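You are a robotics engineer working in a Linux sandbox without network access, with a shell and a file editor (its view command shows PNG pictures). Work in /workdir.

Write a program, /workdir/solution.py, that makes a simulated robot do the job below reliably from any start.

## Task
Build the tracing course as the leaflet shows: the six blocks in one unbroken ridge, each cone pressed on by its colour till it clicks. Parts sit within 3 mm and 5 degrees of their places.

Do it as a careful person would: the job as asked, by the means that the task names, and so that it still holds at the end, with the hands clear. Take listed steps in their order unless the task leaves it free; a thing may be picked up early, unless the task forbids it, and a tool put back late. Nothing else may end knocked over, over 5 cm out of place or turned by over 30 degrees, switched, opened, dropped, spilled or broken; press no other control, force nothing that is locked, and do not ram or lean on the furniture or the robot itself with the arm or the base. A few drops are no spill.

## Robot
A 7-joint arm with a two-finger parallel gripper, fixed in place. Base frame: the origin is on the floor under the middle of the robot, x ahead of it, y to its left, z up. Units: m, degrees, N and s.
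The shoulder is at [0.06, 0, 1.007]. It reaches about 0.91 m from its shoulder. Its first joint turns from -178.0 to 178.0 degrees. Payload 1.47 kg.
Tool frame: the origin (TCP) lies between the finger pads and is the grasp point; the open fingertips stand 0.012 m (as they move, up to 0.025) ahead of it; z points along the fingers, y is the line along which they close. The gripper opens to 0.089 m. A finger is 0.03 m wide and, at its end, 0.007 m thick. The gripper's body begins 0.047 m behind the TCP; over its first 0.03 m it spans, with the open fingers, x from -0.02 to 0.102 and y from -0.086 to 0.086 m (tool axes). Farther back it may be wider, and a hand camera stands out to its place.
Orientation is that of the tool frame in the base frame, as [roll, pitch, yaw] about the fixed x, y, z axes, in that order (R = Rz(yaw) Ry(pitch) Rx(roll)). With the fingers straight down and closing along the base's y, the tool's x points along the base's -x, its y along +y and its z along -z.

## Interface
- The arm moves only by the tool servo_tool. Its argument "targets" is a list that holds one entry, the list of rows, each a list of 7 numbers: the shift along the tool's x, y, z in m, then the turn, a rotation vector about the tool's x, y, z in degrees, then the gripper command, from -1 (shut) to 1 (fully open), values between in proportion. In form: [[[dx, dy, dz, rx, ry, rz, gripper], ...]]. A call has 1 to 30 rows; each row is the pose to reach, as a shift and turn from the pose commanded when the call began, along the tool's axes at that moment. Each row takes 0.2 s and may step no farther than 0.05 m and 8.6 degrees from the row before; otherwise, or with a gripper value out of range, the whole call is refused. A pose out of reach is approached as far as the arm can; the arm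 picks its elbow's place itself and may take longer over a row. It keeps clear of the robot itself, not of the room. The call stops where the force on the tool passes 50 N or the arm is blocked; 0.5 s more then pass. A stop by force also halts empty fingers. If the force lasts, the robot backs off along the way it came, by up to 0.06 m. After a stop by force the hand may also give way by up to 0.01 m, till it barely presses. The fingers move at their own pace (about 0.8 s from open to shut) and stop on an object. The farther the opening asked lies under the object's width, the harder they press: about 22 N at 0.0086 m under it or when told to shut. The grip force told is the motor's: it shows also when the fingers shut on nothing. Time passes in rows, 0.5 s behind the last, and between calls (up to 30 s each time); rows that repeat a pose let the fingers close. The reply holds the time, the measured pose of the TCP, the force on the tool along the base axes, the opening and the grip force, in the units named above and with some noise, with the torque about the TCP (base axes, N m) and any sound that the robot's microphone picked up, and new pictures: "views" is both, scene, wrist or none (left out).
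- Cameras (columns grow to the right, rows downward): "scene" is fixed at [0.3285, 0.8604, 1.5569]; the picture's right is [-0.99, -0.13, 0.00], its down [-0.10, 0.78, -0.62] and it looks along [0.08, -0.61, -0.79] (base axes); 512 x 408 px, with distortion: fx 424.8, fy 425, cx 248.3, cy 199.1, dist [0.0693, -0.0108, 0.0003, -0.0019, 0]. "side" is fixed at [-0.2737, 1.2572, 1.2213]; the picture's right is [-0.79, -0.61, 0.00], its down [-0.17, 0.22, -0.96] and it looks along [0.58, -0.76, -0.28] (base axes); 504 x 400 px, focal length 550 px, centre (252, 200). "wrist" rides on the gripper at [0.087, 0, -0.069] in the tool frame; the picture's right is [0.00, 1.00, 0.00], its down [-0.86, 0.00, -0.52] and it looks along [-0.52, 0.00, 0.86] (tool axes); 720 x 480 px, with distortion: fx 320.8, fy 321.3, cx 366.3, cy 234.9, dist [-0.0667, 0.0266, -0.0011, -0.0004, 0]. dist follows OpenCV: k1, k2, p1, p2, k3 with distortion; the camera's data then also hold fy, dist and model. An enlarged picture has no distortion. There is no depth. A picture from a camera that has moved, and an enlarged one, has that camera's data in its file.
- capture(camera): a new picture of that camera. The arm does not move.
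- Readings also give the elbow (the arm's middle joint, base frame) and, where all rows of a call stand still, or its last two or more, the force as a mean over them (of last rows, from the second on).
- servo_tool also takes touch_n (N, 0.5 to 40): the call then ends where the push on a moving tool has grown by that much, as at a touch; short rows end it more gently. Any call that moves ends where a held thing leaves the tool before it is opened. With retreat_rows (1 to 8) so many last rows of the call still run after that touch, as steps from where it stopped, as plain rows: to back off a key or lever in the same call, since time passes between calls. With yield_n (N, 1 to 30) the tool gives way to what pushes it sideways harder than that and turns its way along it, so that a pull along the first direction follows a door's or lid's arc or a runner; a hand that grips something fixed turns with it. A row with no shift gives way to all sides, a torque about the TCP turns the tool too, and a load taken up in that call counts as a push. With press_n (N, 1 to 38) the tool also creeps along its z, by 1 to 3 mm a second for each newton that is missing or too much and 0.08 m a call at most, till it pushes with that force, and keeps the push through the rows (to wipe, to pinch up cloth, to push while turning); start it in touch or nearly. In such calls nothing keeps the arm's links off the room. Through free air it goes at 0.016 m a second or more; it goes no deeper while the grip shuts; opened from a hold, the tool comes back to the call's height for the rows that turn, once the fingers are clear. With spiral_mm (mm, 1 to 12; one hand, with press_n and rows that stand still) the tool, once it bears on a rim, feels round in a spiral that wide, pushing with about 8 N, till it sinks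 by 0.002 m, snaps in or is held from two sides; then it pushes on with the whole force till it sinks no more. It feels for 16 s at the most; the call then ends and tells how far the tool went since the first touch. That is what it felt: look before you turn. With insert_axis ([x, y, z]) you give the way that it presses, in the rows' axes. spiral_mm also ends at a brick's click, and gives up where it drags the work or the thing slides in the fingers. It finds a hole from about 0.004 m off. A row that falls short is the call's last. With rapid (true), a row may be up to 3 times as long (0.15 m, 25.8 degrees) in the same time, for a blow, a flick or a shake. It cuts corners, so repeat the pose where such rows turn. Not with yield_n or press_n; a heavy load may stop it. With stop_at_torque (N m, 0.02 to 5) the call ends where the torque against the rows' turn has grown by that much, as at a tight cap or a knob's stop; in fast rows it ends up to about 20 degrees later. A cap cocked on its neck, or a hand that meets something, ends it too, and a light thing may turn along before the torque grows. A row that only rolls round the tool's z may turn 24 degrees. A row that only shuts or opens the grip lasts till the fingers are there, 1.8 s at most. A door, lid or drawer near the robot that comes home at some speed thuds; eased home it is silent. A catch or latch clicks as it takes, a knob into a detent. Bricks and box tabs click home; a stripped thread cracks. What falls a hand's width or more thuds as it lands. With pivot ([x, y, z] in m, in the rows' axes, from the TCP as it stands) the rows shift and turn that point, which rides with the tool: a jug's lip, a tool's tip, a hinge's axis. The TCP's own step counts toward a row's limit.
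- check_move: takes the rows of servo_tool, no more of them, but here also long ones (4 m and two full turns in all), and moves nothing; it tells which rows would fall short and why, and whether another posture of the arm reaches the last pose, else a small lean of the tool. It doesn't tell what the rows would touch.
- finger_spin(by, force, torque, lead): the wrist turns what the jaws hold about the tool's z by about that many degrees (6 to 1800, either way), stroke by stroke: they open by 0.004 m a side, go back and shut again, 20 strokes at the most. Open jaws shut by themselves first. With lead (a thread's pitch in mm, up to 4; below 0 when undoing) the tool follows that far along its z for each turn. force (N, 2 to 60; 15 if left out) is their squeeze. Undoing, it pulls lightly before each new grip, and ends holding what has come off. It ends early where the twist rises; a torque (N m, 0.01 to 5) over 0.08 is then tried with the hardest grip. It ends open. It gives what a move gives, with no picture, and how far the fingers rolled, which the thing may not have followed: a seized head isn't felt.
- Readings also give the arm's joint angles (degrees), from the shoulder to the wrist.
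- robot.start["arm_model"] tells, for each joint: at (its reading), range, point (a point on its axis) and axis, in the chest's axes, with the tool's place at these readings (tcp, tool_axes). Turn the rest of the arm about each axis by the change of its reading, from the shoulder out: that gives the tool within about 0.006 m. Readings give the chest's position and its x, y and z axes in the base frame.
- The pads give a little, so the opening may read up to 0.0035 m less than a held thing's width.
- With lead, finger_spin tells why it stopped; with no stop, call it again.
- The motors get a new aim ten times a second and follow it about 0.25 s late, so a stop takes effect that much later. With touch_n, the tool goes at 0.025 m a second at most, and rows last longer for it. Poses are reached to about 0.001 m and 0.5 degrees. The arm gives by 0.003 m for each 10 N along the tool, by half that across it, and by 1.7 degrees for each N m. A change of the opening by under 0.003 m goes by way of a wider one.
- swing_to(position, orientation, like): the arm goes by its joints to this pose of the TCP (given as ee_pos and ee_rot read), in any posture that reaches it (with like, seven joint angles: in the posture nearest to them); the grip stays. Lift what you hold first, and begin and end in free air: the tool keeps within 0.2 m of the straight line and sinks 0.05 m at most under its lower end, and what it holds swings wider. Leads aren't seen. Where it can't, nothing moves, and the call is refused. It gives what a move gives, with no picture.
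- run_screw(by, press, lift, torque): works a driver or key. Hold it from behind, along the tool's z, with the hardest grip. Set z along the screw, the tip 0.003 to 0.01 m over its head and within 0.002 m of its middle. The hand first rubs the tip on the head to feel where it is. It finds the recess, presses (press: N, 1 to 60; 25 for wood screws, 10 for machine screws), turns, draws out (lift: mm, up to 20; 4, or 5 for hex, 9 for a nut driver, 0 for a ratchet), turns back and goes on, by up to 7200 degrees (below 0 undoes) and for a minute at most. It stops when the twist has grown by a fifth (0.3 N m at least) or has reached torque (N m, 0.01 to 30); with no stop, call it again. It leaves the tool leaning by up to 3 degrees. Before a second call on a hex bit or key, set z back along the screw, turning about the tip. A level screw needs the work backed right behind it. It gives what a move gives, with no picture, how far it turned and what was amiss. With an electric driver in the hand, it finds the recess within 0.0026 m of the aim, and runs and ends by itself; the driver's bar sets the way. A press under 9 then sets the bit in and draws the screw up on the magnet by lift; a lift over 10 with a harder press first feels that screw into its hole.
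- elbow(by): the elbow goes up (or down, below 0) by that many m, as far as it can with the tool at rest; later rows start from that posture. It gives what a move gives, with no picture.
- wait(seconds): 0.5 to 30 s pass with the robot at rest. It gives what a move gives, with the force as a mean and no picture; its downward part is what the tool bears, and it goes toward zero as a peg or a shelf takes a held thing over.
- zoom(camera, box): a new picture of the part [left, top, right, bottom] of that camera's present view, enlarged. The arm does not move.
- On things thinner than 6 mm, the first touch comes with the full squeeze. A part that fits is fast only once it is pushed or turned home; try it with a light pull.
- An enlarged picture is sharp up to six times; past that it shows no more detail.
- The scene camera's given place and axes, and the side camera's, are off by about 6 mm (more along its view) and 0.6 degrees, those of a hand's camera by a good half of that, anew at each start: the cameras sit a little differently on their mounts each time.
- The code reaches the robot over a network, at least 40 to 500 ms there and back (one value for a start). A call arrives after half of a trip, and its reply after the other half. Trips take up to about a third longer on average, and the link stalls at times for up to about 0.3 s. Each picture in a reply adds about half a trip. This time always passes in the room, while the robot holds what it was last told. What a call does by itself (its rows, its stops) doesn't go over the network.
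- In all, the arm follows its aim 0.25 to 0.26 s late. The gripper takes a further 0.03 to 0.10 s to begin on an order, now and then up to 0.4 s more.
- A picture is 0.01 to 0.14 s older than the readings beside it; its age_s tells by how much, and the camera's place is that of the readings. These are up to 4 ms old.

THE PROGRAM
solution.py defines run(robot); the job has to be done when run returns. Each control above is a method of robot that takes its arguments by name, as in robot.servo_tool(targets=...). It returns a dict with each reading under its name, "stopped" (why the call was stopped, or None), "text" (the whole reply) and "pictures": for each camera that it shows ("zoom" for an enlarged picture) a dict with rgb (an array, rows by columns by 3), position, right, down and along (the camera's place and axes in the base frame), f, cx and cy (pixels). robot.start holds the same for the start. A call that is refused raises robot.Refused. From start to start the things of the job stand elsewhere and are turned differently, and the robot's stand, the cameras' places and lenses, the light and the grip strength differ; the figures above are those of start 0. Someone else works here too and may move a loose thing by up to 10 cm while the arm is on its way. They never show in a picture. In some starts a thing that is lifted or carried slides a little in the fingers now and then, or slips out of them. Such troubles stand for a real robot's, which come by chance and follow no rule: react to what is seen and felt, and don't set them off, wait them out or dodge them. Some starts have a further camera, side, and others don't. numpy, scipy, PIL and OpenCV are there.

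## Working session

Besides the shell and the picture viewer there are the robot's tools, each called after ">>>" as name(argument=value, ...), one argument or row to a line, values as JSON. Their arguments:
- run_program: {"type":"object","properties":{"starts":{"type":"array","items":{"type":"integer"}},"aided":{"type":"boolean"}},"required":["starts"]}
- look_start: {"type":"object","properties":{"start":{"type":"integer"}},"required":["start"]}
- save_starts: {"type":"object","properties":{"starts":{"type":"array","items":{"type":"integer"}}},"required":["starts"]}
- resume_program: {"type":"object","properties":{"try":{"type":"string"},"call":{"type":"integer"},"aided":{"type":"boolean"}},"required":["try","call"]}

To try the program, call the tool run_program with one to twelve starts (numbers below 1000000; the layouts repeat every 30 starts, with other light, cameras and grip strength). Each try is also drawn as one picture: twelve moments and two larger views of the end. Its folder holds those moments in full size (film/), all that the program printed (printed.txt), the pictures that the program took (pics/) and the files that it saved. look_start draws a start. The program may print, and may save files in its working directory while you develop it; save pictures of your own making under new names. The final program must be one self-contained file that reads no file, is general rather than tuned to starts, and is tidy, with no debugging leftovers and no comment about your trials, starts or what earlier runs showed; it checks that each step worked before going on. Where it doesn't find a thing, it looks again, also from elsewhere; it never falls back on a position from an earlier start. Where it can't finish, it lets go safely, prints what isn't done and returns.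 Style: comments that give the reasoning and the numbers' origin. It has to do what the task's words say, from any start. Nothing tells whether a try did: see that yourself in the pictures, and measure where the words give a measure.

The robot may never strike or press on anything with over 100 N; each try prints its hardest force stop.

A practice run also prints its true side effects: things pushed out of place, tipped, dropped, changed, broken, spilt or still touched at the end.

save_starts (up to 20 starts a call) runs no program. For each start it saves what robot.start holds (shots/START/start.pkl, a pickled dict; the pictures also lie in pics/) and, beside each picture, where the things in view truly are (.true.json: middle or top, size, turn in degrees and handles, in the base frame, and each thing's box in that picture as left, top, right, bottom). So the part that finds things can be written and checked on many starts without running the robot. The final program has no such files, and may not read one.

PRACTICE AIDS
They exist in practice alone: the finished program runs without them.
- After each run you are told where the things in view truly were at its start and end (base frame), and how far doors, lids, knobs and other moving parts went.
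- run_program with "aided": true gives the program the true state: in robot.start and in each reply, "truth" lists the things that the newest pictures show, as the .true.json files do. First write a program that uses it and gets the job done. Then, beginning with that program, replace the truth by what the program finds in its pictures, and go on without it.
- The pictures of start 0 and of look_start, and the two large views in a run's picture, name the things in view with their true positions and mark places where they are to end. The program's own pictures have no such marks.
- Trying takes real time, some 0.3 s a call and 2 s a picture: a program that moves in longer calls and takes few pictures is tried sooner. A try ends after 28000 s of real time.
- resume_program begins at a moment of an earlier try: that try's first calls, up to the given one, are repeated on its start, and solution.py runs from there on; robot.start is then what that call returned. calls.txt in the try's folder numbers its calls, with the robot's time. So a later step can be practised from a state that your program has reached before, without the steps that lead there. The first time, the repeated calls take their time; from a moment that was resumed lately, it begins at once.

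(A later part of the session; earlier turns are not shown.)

```bash
cd /workdir/runs/014_start12; ls; cut -c1-220 log.txt | head -150
```

```text
calls.txt
film
film.png
log.txt
pics
printed.txt
solution.py
views.pkl
   1.9 #1 servo 2  [ 147.2  507.9 1027.6] F [0.1 0.2 0.1] gap 0.0002 q [  80    7    0   98    0   75 -100]  
   3.9 #3 servo 3  [ 147.   507.9 1053.7] F [ 0.9  0.4 -0.1] gap 0.0002 q [  80    7    1   94    0   79 -100]  
   6.7 #5 servo 9  [ 338.   291.8 1139.3] F [ 0.7  0.4 -0.3] gap 0.0002 q [  72  -14  -21  102   -5   91 -176]  
   7.8 #6 swing 0  [ 335.5  290.4 1139.8] F [-0.4 -0.6  0.5] gap 0.0002 q [  86  -16  -32  102   -9   92 -172]  
   7.8 check_move would fall short: row 15, 16, 17, 18, 19, 20, 21, 22, 23, 24 (row 15: joint 1, 7 at its end (1 is at the shoulder); short by 0.004 m and 127.0 degrees; another posture of the arm reaches the last pose)
   7.8 TROUBLE the arm finds no way there
   9.8 #9 servo 2  [ 312.3  309.7 1139.6] F [0.2 0.6 0.5] gap 0.0002 q [  88  -16  -30  102   -8   92 -172]  
  10.6 #10 swing 0  [ 313.3  309.3 1139.6] F [-0.3 -0.8 -0.2] gap 0.0002 q [  91  -16  -33  102   -9   92 -172]  
  10.6 check_move would fall short: row 14, 15, 16, 17, 18, 19, 20, 21, 22, 23, 24 (row 14: joint 7 at its end (1 is at the shoulder); short by 0.004 m and 136.0 degrees; another posture of the arm reaches the last pose)
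  10.6 TROUBLE the arm finds no way there
  10.6 check_move would fall short: row 14, 15, 16, 17, 18, 19, 20, 21, 22, 23, 24 (row 14: joint 1, 7 at its end (1 is at the shoulder); short by 0.005 m and 132.0 degrees; another posture of the arm reaches the last po
  12.8 #14 servo 3  [ 364.1  261.9 1139.8] F [ 0.7 -0.4 -0.8] gap 0.0002 q [  86  -18  -36  103  -10   91 -170]  
  13.6 #15 swing 0  [ 363.8  260.4 1139.8] F [0.6 0.3 0.1] gap 0.0002 q [  86  -18  -36  102  -10   92 -170]  
  13.6 check_move would fall short: row 14, 15, 16, 17, 18, 19, 20, 21, 22, 23, 24 (row 14: joint 1, 7 at its end (1 is at the shoulder); short by 0.003 m and 130.0 degrees; another posture of the arm reaches the last po
  13.6 TROUBLE the arm finds no way there
  16.0 #18 servo 3  [ 306.1  309.8 1141. ] F [-0.1  0.2 -0.1] gap 0.0002 q [  90  -17  -31  103   -9   92 -172]  
  16.8 #19 swing 0  [ 309.5  313.2 1139.9] F [-0.5  1.1 -0.2] gap 0.0002 q [  89  -16  -31  102   -8   92 -172]  
  16.8 check_move would fall short: row 19, 20, 21, 22, 23, 24 (row 19: joint 7 at its end (1 is at the shoulder); short by 0.006 m and 163.0 degrees; another posture of the arm reaches the last pose)
  16.8 TROUBLE the arm finds no way there
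  18.4 #22 servo 2  [ 293.5  323.4 1138.7] F [ 0.1 -0.3 -0.8] gap 0.0002 q [  90  -16  -30  103   -8   91 -173]  
  19.2 #23 swing 0  [ 294.7  324.5 1139.6] F [-0.8 -0.4 -0.1] gap 0.0002 q [  94  -17  -33  102   -9   92 -172]  
  19.2 check_move would fall short: row 19, 20, 21, 22, 23, 24 (row 19: joint 7 at its end (1 is at the shoulder); short by 0.004 m and 155.0 degrees; another posture of the arm reaches the last pose)
  19.2 TROUBLE the arm finds no way there
  25.4 #26 servo 23  [ 380.5  469.9 1168. ] F [0.4 0.6 0.3] gap 0.0002 q [ 73  -4 -17  99  -2  55 -11]  
  26.6 #27 servo 3  [ 389.5  480.5 1167.3] F [-0.6  0.   0. ] gap 0.0002 q [ 72  -2 -16  98  -1  53   0]  
  29.5 #30 servo 8  [ 395.2  578.4 1055.5] F [0.5 0.1 0.1] gap 0.0002 q [ 64  36 -13  55  16  82 -48]  
  33.2 #33 servo 13  [ 292.2  485.4 1059.9] F [0.3 0.8 1.2] gap 0.0002 q [  62   14    2   84    2   84 -127]  
  33.2    view 0
  33.2    view 1
  33.2    view 2
  33.2    find 3 {'ramp': (1.61, 0.67), 'arch': (1.57, -0.12), 'step': (1.65, 0.78), 'holl': (1.5, 0.79), 'peak': (1.57, 0.36), 'wave': (1.44, 0.2), 'gree': (0.76, 1.16), 'red ': (0.71, 1.07)} cpu 8
  46.2 #36 servo 7  [ 327.2  297.3 1138.5] F [0.5 0.9 0.2] gap 0.0002 q [  74  -15  -22  103   -5   91 -175]  
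  47.2 #37 swing 0  [ 327.   297.5 1141.7] F [-0.3  0.1  0.1] gap 0.0002 q [  87  -16  -32  102   -8   92 -172]  
  47.2 check_move would fall short: row 15, 16, 17, 18, 19, 20, 21, 22, 23, 24 (row 15: joint 7 at its end (1 is at the shoulder); short by 0.006 m and 150.0 degrees; another posture of the arm reaches the last pose)
  47.2 TROUBLE the arm finds no way there
  49.2 #40 servo 2  [ 355.8  270.4 1144.2] F [0.6 0.6 0.2] gap 0.0002 q [  84  -17  -34  102   -9   92 -172]  
  50.0 #41 swing 0  [ 354.6  270.7 1142.2] F [ 1.2  0.  -0.4] gap 0.0002 q [  88  -18  -37  102  -11   92 -170]  
  50.0 check_move would fall short: row 15, 16, 17, 18, 19, 20, 21, 22, 23, 24 (row 15: joint 7 at its end (1 is at the shoulder); short by 0.01 m and 143.0 degrees; another posture of the arm reaches the last pose)
  50.0 TROUBLE the arm finds no way there
  52.2 #44 servo 3  [ 314.8  310.5 1142.7] F [ 0.9 -0.3  0.2] gap 0.0002 q [  91  -16  -33  102   -9   92 -172]  
  53.1 #45 swing 0  [ 314.6  308.9 1141.8] F [ 1.   0.  -0.1] gap 0.0002 q [  91  -16  -33  102   -9   92 -172]  
  58.5 #47 servo 23  [484.6 530.2 898.5] F [ 0.4 -0.1  0.9] gap 0.0002 q [ 79  39 -36  86  27  48 -28]  
  59.7 #48 servo 3  [502.2 534.5 869.3] F [0.  0.5 0.5] gap 0.0002 q [ 76  44 -35  83  32  46 -18]  
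  64.2 #51 servo 16  [476.  552.6 882.1] F [-0.2 -0.4  0.4] gap 0.0002 q [  60   54  -16   51   14   77 -113]  
  64.2    view 3
  64.2    view 4
  64.2    find 5 {'arch': (1.38, 0.54)} cpu 2
  64.2    survey ramp block False err [-0.   1.6  1.7] tilt 0/0
  64.2    survey arch block False err [0.9 0.4 0.9] tilt 0/0
  64.2    survey step block False err [1.4 1.1 1.4] tilt 0/0
  64.2    survey hollow block False err [ 0.4 -0.2  0.2] tilt 0/0
  64.2    survey peak block False err [0.9 1.2 0.7] tilt 0/0
  64.2    survey wave block False err [0.3 0.1 0.8] tilt 0/0
  64.2    survey green cone False err [1.2 0.6 1. ] tilt 0/0
  64.2    survey red cone False err [0.4 1.3 0.3] tilt 0/0
  64.2 STEP ramp block seat 0 1 22
  68.7 #53 servo 2  [475.8 552.7 882. ] F [-0.   0.1 -0.2] gap 0.0322 q [  60   54  -16   51   14   77 -113]  
  72.7 #55 servo 14  [ 253.3  348.8 1143.8] F [ 0.   0.4 -0.4] gap 0.0322 q [  91  -15  -25  102   -6   92 -175]  
  73.7 #56 swing 0  [ 252.   351.2 1142.3] F [0.  0.4 0.6] gap 0.0322 q [ 101  -16  -33  102   -8   92 -172]  
  73.7 check_move would fall short: row 19, 20, 21, 22, 23, 24 (row 19: joint 1, 7 at its end (1 is at the shoulder); short by 0.007 m and 117.0 degrees; another posture of the arm reaches the last pose)
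  73.7 TROUBLE the arm finds no way there
  75.3 #58 servo 2  [ 251.7  351.3 1141.9] F [ 0.1 -0.1  0.2] gap 0.0 q [ 101  -16  -33  102   -8   92 -172]  
  77.5 #60 servo 4  [ 345.3  280.2 1143.1] F [-0.3 -0.3  0.5] gap 0.0 q [  92  -18  -38  102  -11   93 -169]  
  78.3 #61 swing 0  [ 343.8  281.9 1141.9] F [-0.1 -0.1  0.7] gap 0.0 q [  93  -18  -38  102  -11   92 -170]  
  78.3 check_move would fall short: row 16, 17, 18, 19, 20, 21, 22, 23, 24 (row 16: joint 7 at its end (1 is at the shoulder); short by 0.004 m and 126.0 degrees; another posture of the arm reaches the last pose)
  78.3 TROUBLE the arm finds no way there
  80.3 #64 servo 2  [ 317.2  305.6 1141.2] F [-0.2  0.8  0.2] gap 0.0 q [  94  -18  -36  102  -10   92 -170]  
  81.1 #65 swing 0  [ 318.7  305.8 1142.3] F [ 0.2  0.  -0.1] gap 0.0 q [  90  -17  -33  102   -9   92 -172]  
  81.1 check_move would fall short: row 15, 16, 17, 18, 19, 20, 21, 22, 23, 24 (row 15: joint 7 at its end (1 is at the shoulder); short by 0.005 m and 138.0 degrees; another posture of the arm reaches the last pose)
  81.1 TROUBLE the arm finds no way there
  83.1 #68 servo 2  [ 295.   324.8 1142.6] F [0.3 0.2 0. ] gap 0.0 q [  92  -16  -31  102   -8   92 -172]  
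  83.9 #69 swing 0  [ 296.4  323.4 1142.7] F [0.  0.9 0. ] gap 0.0 q [  92  -16  -31  102   -8   92 -172]  
  83.9 check_move would fall short: row 15, 16, 17, 18, 19, 20, 21, 22, 23, 24 (row 15: joint 7 at its end (1 is at the shoulder); short by 0.003 m and 143.0 degrees; another posture of the arm reaches the last pose)
  83.9 TROUBLE the arm finds no way there
  86.2 #72 servo 4  [ 374.   243.7 1139. ] F [-0.1  0.7 -0.7] gap 0.0 q [  86  -19  -39  103  -12   92 -170]  
  87.0 #73 swing 0  [ 374.2  247.9 1141.8] F [-0.3 -0.3  0.1] gap 0.0 q [  81  -17  -35  102  -10   92 -171]  
  87.0 check_move would fall short: row 15, 16, 17, 18, 19, 20, 21, 22, 23, 24 (row 15: joint 1, 7 at its end (1 is at the shoulder); short by 0.006 m and 136.0 degrees; another posture of the arm reaches the last pose)
  87.0 TROUBLE the arm finds no way there
  89.4 #76 servo 4  [ 298.7  320.1 1140.6] F [-0.1 -0.4  0. ] gap 0.0 q [  86  -16  -27  103   -7   91 -173]  
  90.2 #77 swing 0  [ 298.4  321.  1142. ] F [ 0.4  0.4 -0.2] gap 0.0 q [  92  -16  -31  102   -8   92 -172]  
  90.2 check_move would fall short: row 21, 22, 23, 24 (row 21: joint 7 at its end (1 is at the shoulder); short by 0.006 m and 167.0 degrees; another posture of the arm reaches the last pose)
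  90.2 TROUBLE the arm finds no way there
  92.1 #80 servo 2  [ 291.4  327.5 1142.8] F [-0.3 -1.  -0.1] gap 0.0 q [  92  -16  -31  102   -8   92 -173]  
  92.9 #81 swing 0  [ 290.   327.5 1142.2] F [0.4 0.  0.3] gap 0.0 q [  92  -16  -31  102   -8   92 -172]  
  92.9 check_move would fall short: row 21, 22, 23, 24 (row 21: joint 7 at its end (1 is at the shoulder); short by 0.004 m and 153.0 degrees; another posture of the arm reaches the last pose)
  92.9 TROUBLE the arm finds no way there
  99.0 #84 servo 23  [ 390.3  465.6 1171.1] F [0.5 0.1 0.3] gap 0.0 q [ 74  -3 -24  98  14  57 -30]  
 101.7 #87 servo 8  [ 365.8  558.1 1055.8] F [ 0.1 -0.1  0.1] gap 0.0 q [ 71  31 -21  64  21  83 -70]  
 103.3 #89 servo 2  [ 365.5  558.1 1060.7] F [-0.7 -0.9  0.1] gap 0.0 q [ 70  31 -21  63  21  83 -69]  
 106.8 #91 servo 14  [ 297.8  438.3 1063.7] F [ 0.1 -0.5 -0.2] gap 0.0 q [  68    7   -8   93    3   84 -151]  
 106.8    view 5
 106.8    view 6
 106.8    view 7
 106.8    find 3 {'ramp': (1.64, 0.37), 'arch': (1.63, 0.16), 'step': (1.44, 0.42), 'holl': (1.45, 0.86), 'peak': (1.69, 0.33), 'wave': (1.39, 0.16), 'gree': (0.78, 1.22), 'red ': (0.47, 0.97)} cpu 10
 106.8    find 3 {} cpu 0
 106.8    survey ramp block False err [0.8 0.3 0.9] tilt 0/0
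 106.8    survey arch block False err [ 0.6  0.5 -0.1] tilt 0/0
 106.8    survey step block False err [ 0.2 -0.1  1.4] tilt 0/0
 106.8    survey hollow block False err [1.4 0.  0.4] tilt 0/0
 106.8    survey peak block False err [0.2 0.4 1.1] tilt 0/0
 106.8    survey wave block False err [0.6 0.5 0.9] tilt 0/0
 106.8    survey green cone False err [-0.1  0.2  1.2] tilt 0/0
 106.8    survey red cone False err [ 0.7  0.3 -0.9] tilt 0/0
 106.8 STEP ramp block seat -10 -10 22
 121.5 #93 servo 2  [ 297.9  438.3 1063.6] F [-0.  -0.2 -0.1] gap 0.032 q [  68    7   -8   92    3   84 -151]  
 121.5 check_move would fall short: row 21, 22, 23, 24 (row 21: joint 7 at its end (1 is at the shoulder); short by 0.001 m and 104.0 degrees; another posture of the arm reaches the last pose)
 123.8 #96 servo 6  [ 256.3  349.5 1139.4] F [ 0.3 -0.1  0.3] gap 0.032 q [  87  -15  -21  103   -6   91 -175]  
 124.9 #97 swing 0  [ 255.   349.7 1141.8] F [-0.7 -0.4  0. ] gap 0.032 q [ 100  -16  -32  102   -8   92 -172]  
 124.9 check_move would fall short: row 18, 19, 20, 21, 22, 23, 24 (row 18: joint 1, 7 at its end (1 is at the shoulder); short by 0.008 m and 128.0 degrees; another posture of the arm reaches the last pose)
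 124.9 TROUBLE the arm finds no way there
 126.4 #99 servo 2  [ 254.8  349.8 1141.7] F [-0.1 -0.  -0.1] gap 0.0003 q [ 100  -16  -32  102   -8   92 -172]  
 126.4 check_move would fall short: row 13, 14, 15, 16, 17, 18, 19, 20, 21, 22 (row 13: joint 1, 7 at its end (1 is at the shoulder); short by 0.005 m and 132.0 degrees; another posture of the arm reaches the last pose)
 128.5 #102 servo 3  [ 318.2  304.3 1140.1] F [ 0.  -0.3  0.2] gap 0.0003 q [  94  -17  -36  102  -10   92 -171]  
 129.4 #103 swing 0  [ 318.   306.8 1141.3] F [ 0.2  1.3 -1.4] gap 0.0003 q [  94  -17  -36  102  -10   92 -171]  
 129.4 check_move would fall short: row 14, 15, 16, 17, 18, 19, 20, 21, 22, 23 (row 14: joint 1, 7 at its end (1 is at the shoulder); short by 0.003 m and 122.0 degrees; another posture of the arm reaches the last pose)
 129.4 TROUBLE the arm finds no way there
 131.4 #106 servo 2  [ 301.3  319.2 1142.3] F [0.9 0.1 0.1] gap 0.0003 q [  95  -17  -34  102   -9   92 -171]  
 132.2 #107 swing 0  [ 302.4  318.1 1141.4] F [-0.3  0.4  1. ] gap 0.0003 q [  95  -17  -34  102   -9   92 -171]  
 132.2 check_move would fall short: row 13, 14, 15, 16, 17, 18, 19, 20, 21, 22, 23, 24 (row 13: joint 1, 7 at its end (1 is at the shoulder); short by 0.006 m and 140.0 degrees; another posture of the arm reaches the las
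 132.2 TROUBLE the arm finds no way there
 132.2 check_move would fall short: row 14, 15, 16, 17, 18, 19, 20, 21, 22 (row 14: joint 1, 7 at its end (1 is at the shoulder); short by 0.002 m and 121.0 degrees; another posture of the arm reaches the last pose)
 134.4 #111 servo 3  [ 340.7  285.4 1141.6] F [0.4 0.1 0.2] gap 0.0003 q [  91  -18  -37  102  -10   92 -171]  
 135.2 #112 swing 0  [ 339.5  286.4 1141.9] F [-0.1 -0.1  0.1] gap 0.0003 q [  89  -17  -35  102  -10   92 -171]  
 135.2 check_move would fall short: row 14, 15, 16, 17, 18, 19, 20, 21, 22 (row 14: joint 1, 7 at its end (1 is at the shoulder); short by 0.003 m and 120.0 degrees; another posture of the arm reaches the last pose)
 135.2 TROUBLE the arm finds no way there
 137.2 #115 servo 2  [ 316.5  308.3 1141.9] F [ 0.3  0.6 -0.2] gap 0.0003 q [  90  -17  -33  102   -9   92 -172]  
 138.0 #116 swing 0  [ 315.6  308.3 1141.9] F [-0.3  0.2  0. ] gap 0.0003 q [  90  -16  -33  102   -9   92 -172]  
 138.0 check_move would fall short: row 18, 19, 20, 21, 22, 23, 24 (row 18: joint 7 at its end (1 is at the shoulder); short by 0.005 m and 151.0 degrees; another posture of the arm reaches the last pose)
 138.0 TROUBLE the arm finds no way there
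 139.9 #119 servo 2  [ 296.6  322.4 1140.8] F [-1.1  0.7 -0.5] gap 0.0003 q [  92  -16  -31  103   -9   91 -172]  
 140.7 #120 swing 0  [ 295.9  323.5 1141.7] F [0.3 0.7 1.1] gap 0.0003 q [  92  -16  -31  102   -8   92 -172]  
 140.7 check_move would fall short: row 18, 19, 20, 21, 22, 23, 24 (row 18: joint 7 at its end (1 is at the shoulder); short by 0.007 m and 141.0 degrees; another posture of the arm reaches the last pose)
 140.7 TROUBLE the arm finds no way there
 140.7 check_move would fall short: row 21, 22, 23, 24 (row 21: joint 7 at its end (1 is at the shoulder); short by 0.005 m and 154.0 degrees; another posture of the arm reaches the last pose)
 142.6 #124 servo 2  [ 279.   335.1 1142.5] F [-0.4 -0.5  0.6] gap 0.0003 q [  93  -15  -29  102   -8   92 -173]  
 143.4 #125 swing 0  [ 277.2  335.7 1141.3] F [-0.5 -0.8  0.2] gap 0.0003 q [  96  -16  -32  102   -9   92 -172]  
 143.4 check_move would fall short: row 22, 23, 24 (row 22: joint 7 at its end (1 is at the shoulder); short by 0.006 m and 144.0 degrees; another posture of the arm reaches the last pose)
 143.4 TROUBLE the arm finds no way there
 143.4 check_move would fall short: row 21, 22, 23, 24 (row 21: joint 7 at its end (1 is at the shoulder); short by 0.002 m and 136.0 degrees; another posture of the arm reaches the last pose)
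 145.4 #129 servo 2  [ 260.3  346.6 1140.2] F [-0.3 -0.5  0. ] gap 0.0003 q [  97  -16  -31  102   -8   92 -172]  
 146.2 #130 swing 0  [ 259.   346.7 1141.2] F [-0.2  0.   1. ] gap 0.0003 q [  98  -16  -30  102   -8   92 -172]  
 146.2 check_move would fall short: row 21, 22, 23, 24 (row 21: joint 1 at its end (1 is at the shoulder); short by 0.004 m and 171.0 degrees; another posture of the arm reaches the last pose)
 146.2 TROUBLE the arm finds no way there
 148.1 #133 servo 2  [ 271.8  340.9 1142.3] F [-0.4  0.4  0.1] gap 0.0003 q [  96  -16  -31  102   -8   92 -172]  
 148.9 #134 swing 0  [ 270.3  340.3 1141.7] F [-0.2  0.1 -0.5] gap 0.0003 q [  96  -16  -31  102   -8   92 -172]  
 154.1 #136 servo 23  [ 411.5  566.9 1058.1] F [0.5 0.  0.2] gap 0.0003 q [ 78  38 -38  58  28  81 -35]  
 158.1 #139 servo 14  [ 282.5  518.6 1059.8] F [ 0.3 -0.3  0. ] gap 0.0003 q [  83   20  -23   77   11   86 -111]  
 158.1 TROUBLE the kit cannot be seen from enough sides
 165.8 #143 servo 30  [ 385.8 -326.  1126.8] F [0.1 0.3 0.2] gap 0.0003 q [  30   -8  -69   93   -7   89 -142]  
 169.8 #144 servo 17  [-139.6 -345.1 1143. ] F [ 0.2  0.3 -0.8] gap 0.0003 q [ -26  -46  -55  100  -38  106 -144]  
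```

```bash
cd /workdir/runs/014_start12; grep -n -E "STEP|insert|in the way" log.txt | cut -c1-150; n=$(grep -n "confirm" log.txt | head -1 | cut -d: -f1); sed -n "$((n-4)),$((n+75))p" log.txt | cut -c1-230
```

```text
56:  64.2 STEP ramp block seat 0 1 22
104: 106.8 STEP ramp block seat -10 -10 22
231: 273.6 STEP ramp block seat 0 0 22
240: 289.5 TROUBLE something is in the way
284: 327.0 STEP ramp block seat 10 10 22
448: 523.3 STEP ramp block seat 10 10 22
473: 561.0    insert True rel [ 0.7  0.3 -0.1] [ 0.5 -0.   0.1]
481: 563.7 STEP arch block seat 0 -1 22
527: 601.9 STEP arch block seat -10 -10 22
703: 843.7 STEP arch block seat 0 0 22
710: 862.5 TROUBLE something is in the way
878:1092.4 STEP arch block seat 10 10 22
894:1122.0 TROUBLE something is in the way
901:1130.0 TROUBLE something is in the way
 282.9 #232 swing 0  [ 253.9  349.8 1142. ] F [0.7 0.2 1.2] gap 0.0321 q [ 100  -16  -32  102   -9   92 -172]  
 285.4 #234 servo 9  [274.8 387.8 863.9] F [ 0.5 -0.7 -1.2] gap 0.0321 q [  92    4  -31  132    3   45 -152]  
 285.4    view 12
 285.4    judge ramp block 1 1.58
 285.4    confirm ramp block moved [-0.6 -0.1  0.4] [-0.1  0.3  0.1] err [ 0.9 -0.6  0.8] tilt 0/0
 289.5 #236 servo 17 {'touch_n': 4} [272.5 390.1 794.9] F [ 0.3 -0.1  0.4] gap 0.0321 q [  94   14  -32  133   14   35 -159]  
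 289.5 TROUBLE something is in the way
 291.1 #237 servo 5  [271.7 391.6 865.9] F [ 0.  -0.6  0.3] gap 0.0321 q [  95    4  -33  130    4   46 -152]  
 292.9 #238 servo 2  [271.7 391.6 865.8] F [0.1 0.1 0.1] gap 0.0 q [  95    4  -33  130    4   46 -152]  
 296.2 #239 servo 11  [ 273.2  389.  1055.7] F [-0.1  0.   0.4] gap 0.0 q [  98   -8  -34  110   -5   78 -145]  
 298.2 #241 servo 6  [ 347.2  281.3 1142.6] F [-0.3  1.  -0.1] gap 0.0 q [  93  -18  -39  101  -11   92 -170]  
 299.1 #242 swing 0  [ 344.9  281.6 1141.4] F [ 0.2 -0.9  0.4] gap 0.0 q [  93  -18  -39  102  -11   92 -170]  
 299.1 check_move would fall short: row 16, 17, 18, 19, 20, 21, 22, 23, 24 (row 16: joint 7 at its end (1 is at the shoulder); short by 0.004 m and 126.0 degrees; another posture of the arm reaches the last pose)
 299.1 TROUBLE the arm finds no way there
 301.1 #245 servo 2  [ 319.7  304.4 1141.4] F [0.2 0.  0.4] gap 0.0 q [  94  -18  -36  102  -11   92 -170]  
 301.9 #246 swing 0  [ 319.   305.3 1141.6] F [-0.3  0.4  0.2] gap 0.0 q [  91  -17  -34  102  -10   92 -171]  
 301.9 check_move would fall short: row 16, 17, 18, 19, 20, 21, 22, 23, 24 (row 16: joint 7 at its end (1 is at the shoulder); short by 0.005 m and 128.0 degrees; another posture of the arm reaches the last pose)
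 301.9 TROUBLE the arm finds no way there
 303.8 #249 servo 2  [ 295.5  323.5 1142.1] F [0.5 0.4 0.4] gap 0.0 q [  93  -16  -32  102   -8   92 -172]  
 304.6 #250 swing 0  [ 296.6  323.3 1142.1] F [ 0.1 -0.4 -0.5] gap 0.0 q [  93  -16  -32  102   -8   92 -172]  
 304.6 check_move would fall short: row 15, 16, 17, 18, 19, 20, 21, 22, 23, 24 (row 15: joint 7 at its end (1 is at the shoulder); short by 0.003 m and 144.0 degrees; another posture of the arm reaches the last pose)
 304.6 TROUBLE the arm finds no way there
 307.2 #253 servo 5  [ 374.8  246.2 1141.5] F [ 0.   0.4 -0.1] gap 0.0 q [  87  -19  -39  102  -11   92 -169]  
 308.1 #254 swing 0  [ 375.1  247.1 1141.6] F [-0.8  0.8 -0.1] gap 0.0 q [  84  -18  -37  102  -10   92 -170]  
 308.1 check_move would fall short: row 15, 16, 17, 18, 19, 20, 21, 22, 23, 24 (row 15: joint 1, 7 at its end (1 is at the shoulder); short by 0.006 m and 135.0 degrees; another posture of the arm reaches the last pose)
 308.1 TROUBLE the arm finds no way there
 310.4 #257 servo 4  [ 296.7  318.8 1141.1] F [-0.2  0.   0.1] gap 0.0 q [  89  -16  -29  103   -8   92 -172]  
 311.3 #258 swing 0  [ 299.   320.7 1141.9] F [0.  0.4 0.7] gap 0.0 q [  93  -16  -32  102   -9   92 -172]  
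 311.3 check_move would fall short: row 21, 22, 23, 24 (row 21: joint 7 at its end (1 is at the shoulder); short by 0.006 m and 165.0 degrees; another posture of the arm reaches the last pose)
 311.3 TROUBLE the arm finds no way there
 313.2 #261 servo 2  [ 289.5  327.1 1140.8] F [-0.3 -0.6  0.7] gap 0.0 q [  94  -17  -32  103   -8   91 -172]  
 314.0 #262 swing 0  [ 289.8  328.1 1141.6] F [ 0.1 -0.6 -0.1] gap 0.0 q [  94  -16  -32  102   -8   92 -172]  
 314.0 check_move would fall short: row 21, 22, 23, 24 (row 21: joint 7 at its end (1 is at the shoulder); short by 0.004 m and 152.0 degrees; another posture of the arm reaches the last pose)
 314.0 TROUBLE the arm finds no way there
 320.0 #265 servo 23  [ 389.6  463.8 1170. ] F [-0.9 -0.8  0. ] gap 0.0 q [ 73  -3 -22  98  14  57 -30]  
 322.9 #268 servo 8  [ 368.6  557.9 1057.2] F [-0.2 -0.1 -0.6] gap 0.0 q [ 70  32 -20  62  21  84 -69]  
 327.0 #271 servo 14  [ 296.2  439.9 1060.9] F [-0.3  0.1 -0.3] gap 0.0 q [  71    6  -11   94    3   83 -151]  
 327.0    view 13
 327.0    view 14
 327.0    view 15
 327.0    find 3 {'ramp': (1.64, 0.37), 'arch': (1.62, 0.12), 'step': (1.52, 0.52), 'holl': (1.42, 0.9), 'peak': (1.7, 0.34), 'wave': (1.39, 0.18), 'gree': (0.78, 1.25), 'red ': (0.54, 1.08)} cpu 9
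 327.0    find 3 {} cpu 0
 327.0    survey ramp block False err [ 1.5 -0.4  0.6] tilt 0/0
 327.0    survey arch block False err [0.4 1.  0.1] tilt 0/0
 327.0    survey step block False err [-0.4  0.3  1.1] tilt 0/0
 327.0    survey hollow block False err [2.3 0.4 0.2] tilt 0/0
 327.0    survey peak block False err [-0.2  0.1  0.9] tilt 0/0
 327.0    survey wave block False err [1.1 1.  0.4] tilt 0/0
 327.0    survey green cone False err [-0.7  0.5  1.2] tilt 0/0
 327.0    survey red cone False err [ 0.9 -0.3 -1. ] tilt 0/0
 327.0 STEP ramp block seat 10 10 22
 341.3 #273 servo 2  [ 296.4  439.9 1060.7] F [-0.   0.3 -0.1] gap 0.032 q [  71    6  -11   94    3   83 -151]  
 341.3 check_move would fall short: row 21, 22, 23, 24 (row 21: joint 7 at its end (1 is at the shoulder); short by 0.003 m and 99.0 degrees; another posture of the arm reaches the last pose)
 343.5 #276 servo 5  [ 254.7  348.  1141.1] F [ 0.6 -0.1 -0.1] gap 0.032 q [  87  -15  -22  102   -6   91 -175]  
 344.5 #277 swing 0  [ 254.8  349.7 1141.3] F [-0.1  0.6  0. ] gap 0.032 q [ 100  -16  -32  102   -9   92 -172]  
 344.5 check_move would fall short: row 19, 20, 21, 22, 23, 24 (row 19: joint 1, 7 at its end (1 is at the shoulder); short by 0.004 m and 123.0 degrees; another posture of the arm reaches the last pose)
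 344.5 TROUBLE the arm finds no way there
 346.0 #279 servo 2  [ 254.5  349.9 1141.4] F [-0.   0.   0.1] gap 0.0003 q [ 100  -16  -32  102   -9   92 -172]  
 346.0 check_move would fall short: row 13, 14, 15, 16, 17, 18, 19, 20, 21, 22 (row 13: joint 1, 7 at its end (1 is at the shoulder); short by 0.005 m and 132.0 degrees; another posture of the arm reaches the last pose)
 348.2 #282 servo 4  [ 317.6  307.4 1142.4] F [ 0.  -0.3 -0.3] gap 0.0003 q [  95  -17  -36  102  -10   92 -170]  
 349.1 #283 swing 0  [ 317.4  306.6 1141.3] F [ 0.8 -0.1  0.3] gap 0.0003 q [  95  -17  -36  102  -10   92 -170]  
 349.1 check_move would fall short: row 14, 15, 16, 17, 18, 19, 20, 21, 22, 23 (row 14: joint 1, 7 at its end (1 is at the shoulder); short by 0.003 m and 122.0 degrees; another posture of the arm reaches the last pose)
 349.1 TROUBLE the arm finds no way there
 351.2 #286 servo 2  [ 301.7  317.6 1141.9] F [0.  0.2 0.6] gap 0.0003 q [  96  -17  -34  102  -10   92 -171]  
 352.0 #287 swing 0  [ 302.5  318.5 1141.7] F [-0.7 -0.1  0.2] gap 0.0003 q [  93  -17  -32  102   -9   92 -172]  
 352.0 check_move would fall short: row 13, 14, 15, 16, 17, 18, 19, 20, 21, 22, 23, 24 (row 13: joint 1, 7 at its end (1 is at the shoulder); short by 0.005 m and 140.0 degrees; another posture of the arm reaches the last pose)
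 352.0 TROUBLE the arm finds no way there
 352.0 check_move would fall short: row 13, 14, 15, 16, 17, 18, 19, 20, 21, 22 (row 13: joint 1, 7 at its end (1 is at the shoulder); short by 0.003 m and 128.0 degrees; another posture of the arm reaches the last pose)
 354.4 #291 servo 3  [ 339.8  284.3 1141.1] F [0.7 0.1 0.4] gap 0.0003 q [  89  -17  -35  102  -10   92 -171]  
 355.2 #292 swing 0  [ 339.6  285.9 1141.1] F [ 0.3  0.4 -0.2] gap 0.0003 q [  89  -17  -35  102  -10   92 -171]  
 355.2 check_move would fall short: row 14, 15, 16, 17, 18, 19, 20, 21, 22 (row 14: joint 1, 7 at its end (1 is at the shoulder); short by 0.003 m and 120.0 degrees; another posture of the arm reaches the last pose)
 355.2 TROUBLE the arm finds no way there
 357.2 #295 servo 2  [ 315.7  308.7 1140.3] F [ 0.2  0.1 -0.2] gap 0.0003 q [  91  -17  -33  102   -9   92 -172]  
 358.0 #296 swing 0  [ 315.3  308.  1141.6] F [-0.1 -0.5  0.9] gap 0.0003 q [  91  -17  -33  102   -9   92 -172]  
 358.0 check_move would fall short: row 17, 18, 19, 20, 21, 22, 23, 24 (row 17: joint 7 at its end (1 is at the shoulder); short by 0.007 m and 152.0 degrees; another posture of the arm reaches the last pose)
 358.0 TROUBLE the arm finds no way there
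 359.7 #299 servo 2  [ 295.2  323.7 1141.3] F [-0.8  0.9 -0.4] gap 0.0003 q [  92  -16  -31  102   -8   92 -172]  
 360.8 #300 swing 0  [ 295.4  323.4 1141.3] F [-0.2  0.4 -0.5] gap 0.0003 q [  92  -16  -31  102   -8   92 -172]  
 360.8 check_move would fall short: row 18, 19, 20, 21, 22, 23, 24 (row 18: joint 7 at its end (1 is at the shoulder); short by 0.007 m and 143.0 degrees; another posture of the arm reaches the last pose)
 360.8 TROUBLE the arm finds no way there
```

```bash
cd /workdir/runs/014_start12; (sed -n 448,482p log.txt; sed -n 703,712p log.txt; sed -n 878,905p log.txt) | grep -v check_move | cut -c1-230
```

```text
 523.3 STEP ramp block seat 10 10 22
 531.7 #444 servo 2  [482.8 442.8 880.8] F [ 0.1 -0.2  0. ] gap 0.0322 q [  71   37  -33   86   22   64 -121]  
 534.6 #446 servo 10  [280.  391.6 865.7] F [0.3 0.1 0.2] gap 0.0322 q [  79   11  -22  121   10   58 -159]  
 534.6    view 22
 534.6    judge ramp block 1 1.58
 534.6    confirm ramp block moved [-0.8  0.6  0.3] [0.1 0.1 0.2] err [ 0.6  0.5 -0.1] tilt 0/0
 538.9 #448 servo 18 {'touch_n': 4} [277.4 391.2 790. ] F [ 0.3 -0.2  0. ] gap 0.0322 q [  80   19  -21  124   16   48 -164]  
 540.3 #449 servo 2  [277.4 391.2 790.1] F [-0.2  0.1 -0.1] gap 0.0217 q [  80   19  -21  124   16   48 -164]  
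 542.0 #450 servo 6  [278.5 390.7 877.5] F [0.1 0.  0.3] gap 0.0217 q [  79    9  -22  120    9   60 -158]  
 544.7 #452 servo 9  [ 262.5  346.9 1139.8] F [ 1.4 -0.9 -0.8] gap 0.0217 q [  85  -14  -21  102   -5   91 -176]  
 545.7 #453 swing 0  [ 263.1  345.4 1140.2] F [ 0.6 -0.2  0. ] gap 0.0217 q [  98  -16  -31  103   -8   91 -172]  
 550.9 #455 servo 22  [400.1 578.2 878.2] F [-0.7  0.1 -0.7] gap 0.0217 q [ 82  44 -34  78  33  60 -49]  
 550.9    view 23
 550.9    judge ramp block 1 1.29
 550.9    held (array([-1.2,  0.5, -0. ]), array([ 0.3,  0.3, -0.5]), 'err [ 0.5 -1.1 -1.3] tilt 1/1')
 550.9    judge base 1 0.61
 550.9    base [-0. -0.  0.] [-0. -0.  0.]
 554.9 #457 servo 15 {'touch_n': 4} [399.2 580.1 814.6] F [-0.3 -0.3 -0.7] gap 0.0217 q [ 81  49 -32  80  37  54 -52]  
 554.9    view 24
 554.9    judge ramp block 1 1.35
 554.9    held (array([-0. ,  0. , -0.1]), array([-0. , -0.3,  0. ]), 'err [ 0.5 -0.1 -0.8] tilt 1/1')
 554.9    judge base 1 0.77
 554.9    base [-0.2  0.3  1.5] [-0.   0.1 -0.1]
 557.4 #459 servo 18 {'touch_n': 3} [401.3 580.1 809.9] F [-0.6 -0.2  0. ] gap 0.0217 q [ 81  49 -32  81  37  52 -52] stopped in row 9: the force on the tool changed by as much as was aske 
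 561.0 #460 servo 3 {'press_n': 4, 'spiral_mm': 3} [400.4 579.4 801.8] F [-0.9 -0.9  2.6] gap 0.0217 q [ 81  49 -31  82  37  51 -52] stopped in row 3: it sank and bears again, or is held from two sides;  
 561.0    insert True rel [ 0.7  0.3 -0.1] [ 0.5 -0.   0.1]
 562.2 #461 servo 2  [400.4 579.4 801.8] F [ 0.1 -0.1  0.2] gap 0.0321 q [ 81  49 -31  82  37  51 -52]  
 563.7 #462 servo 5  [400.2 581.3 868.1] F [ 1.  -1.  -0.4] gap 0.0321 q [ 81  44 -33  79  33  58 -49]  
 563.7    view 25
 563.7    judge base 1 0.80
 563.7    base [0. 0. 0.] [ 0.  0. -0.]
 563.7    judge ramp block 1 1.57
 563.7    confirm ramp block moved [0.1 0.5 0.4] [-0.1 -0.2 -0.3] err [0.8 0.7 0.5] tilt 0/0
 563.7 STEP arch block seat 0 -1 22
 569.9 #465 servo 20  [ 314.5  308.  1141.8] F [-0.3  0.5 -0.3] gap 0.0321 q [  86  -16  -29  102   -8   92 -173]  
 843.7 STEP arch block seat 0 0 22
 854.1 #707 servo 2  [ 298.2  438.4 1058.3] F [-0.2 -0.2  0.1] gap 0.032 q [  68    6   -8   94    2   83 -151]  
 858.4 #709 servo 16  [508.2 540.3 865.2] F [-0.2  0.3 -0.4] gap 0.032 q [ 60  59 -23  47  20  77 -56]  
 858.4    view 32
 858.4    judge arch block 1 1.23
 858.4    confirm arch block moved [-0.4 -0.8 -0.5] [-1.  -0.2 -0.2] err [-0.1  0.7 -1.7] tilt 1/0
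 862.5 #711 servo 17 {'touch_n': 4} [504.4 538.2 794.8] F [-0.9  0.  -0.1] gap 0.032 q [ 63  62 -25  54  23  69 -56]  
 862.5 TROUBLE something is in the way
 864.0 #712 servo 5  [505.3 540.2 863.3] F [-0.4  0.9 -0.3] gap 0.032 q [ 61  59 -25  47  21  78 -55]  
 865.4 #713 servo 2  [505.3 540.2 863.3] F [0.1 0.1 0.1] gap 0.0 q [ 61  59 -25  47  21  78 -55]  
1092.4 STEP arch block seat 10 10 22
1104.5 #905 servo 2  [ 296.4  438.7 1059.5] F [-0.   0.   0.2] gap 0.0321 q [  68    6   -7   94    2   82 -150]  
1108.9 #907 servo 17  [505.6 531.6 866.6] F [ 0.9  0.2 -0.4] gap 0.0321 q [ 62  48 -23  67  28  63 -64]  
1108.9    view 36
1108.9    judge arch block 1 1.28
1108.9    confirm arch block moved [-0.4 -0.7 -0.7] [-0.1  0.  -0.2] err [ 0.1  0.6 -1.5] tilt 0/0
1113.0 #909 servo 17 {'touch_n': 4} [505.7 534.4 791.7] F [-0.2 -0.2  0. ] gap 0.0321 q [ 62  54 -22  70  31  56 -66]  
1114.4 #910 servo 2  [505.7 534.4 791.9] F [0.1 0.3 0.4] gap 0.0222 q [ 62  54 -22  70  31  56 -66]  
1116.2 #911 servo 6  [507.  535.8 883.1] F [-0.2 -0.1  0.3] gap 0.0222 q [ 61  48 -23  64  27  66 -62]  
1117.9 #913 servo 4  [397.8 539.  881. ] F [-0.4 -0.3 -1.2] gap 0.0222 q [ 78  33 -27  91  26  52 -49]  
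1117.9    view 37
1117.9    judge arch block 1 1.11
1117.9    held (array([-2.4, -0.2, -1.6]), array([ 0. ,  0. , -0.3]), 'err [-0.4 -0.3  0. ] tilt 0/0')
1117.9    judge base 1 0.64
1117.9    base [0. 0. 0.] [-0.  0.  0.]
1122.0 #915 servo 15 {'touch_n': 4} [401.2 546.  818.4] F [-0.3 -0.1 -0.7] gap 0.0222 q [ 77  41 -25  90  29  47 -51]  
1122.0 TROUBLE something is in the way
1123.5 #916 servo 5  [399.7 547.1 881.5] F [ 0.5 -0.4 -0.9] gap 0.0222 q [ 77  35 -27  88  25  54 -48]  
1125.5 #918 servo 4  [506.  538.1 879.3] F [-0.1 -0.4 -0.2] gap 0.0222 q [ 62  49 -24  64  28  66 -62]  
1125.5    view 38
1125.5    judge arch block 1 1.16
1125.5    held (array([-0. ,  0. ,  0.1]), array([-0.1,  0.1,  0.1]), 'err [-0.3 -0.5 -0.8] tilt 0/0')
1130.0 #920 servo 19 {'touch_n': 4} [507.7 531.8 795.9] F [ 0.6 -0.7 -0.2] gap 0.0222 q [ 61  54 -21  70  30  56 -65]  
1130.0 TROUBLE something is in the way
1131.2 #921 servo 20 {'touch_n': 2} [508.  531.1 792.2] F [0.5 0.5 0.2] gap 0.0222 q [ 61  54 -21  70  30  55 -66] stopped in row 3: the force on the tool changed by as much as was aske 
1132.3 #922 servo 2  [508.  531.1 792.1] F [-0.1  0.3 -0.1] gap 0.0322 q [ 61  54 -21  70  30  55 -66]  
1133.9 #923 servo 5  [507.6 530.7 868.7] F [ 0.9  1.1 -0.2] gap 0.0322 q [ 61  48 -21  67  26  63 -63]  
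```

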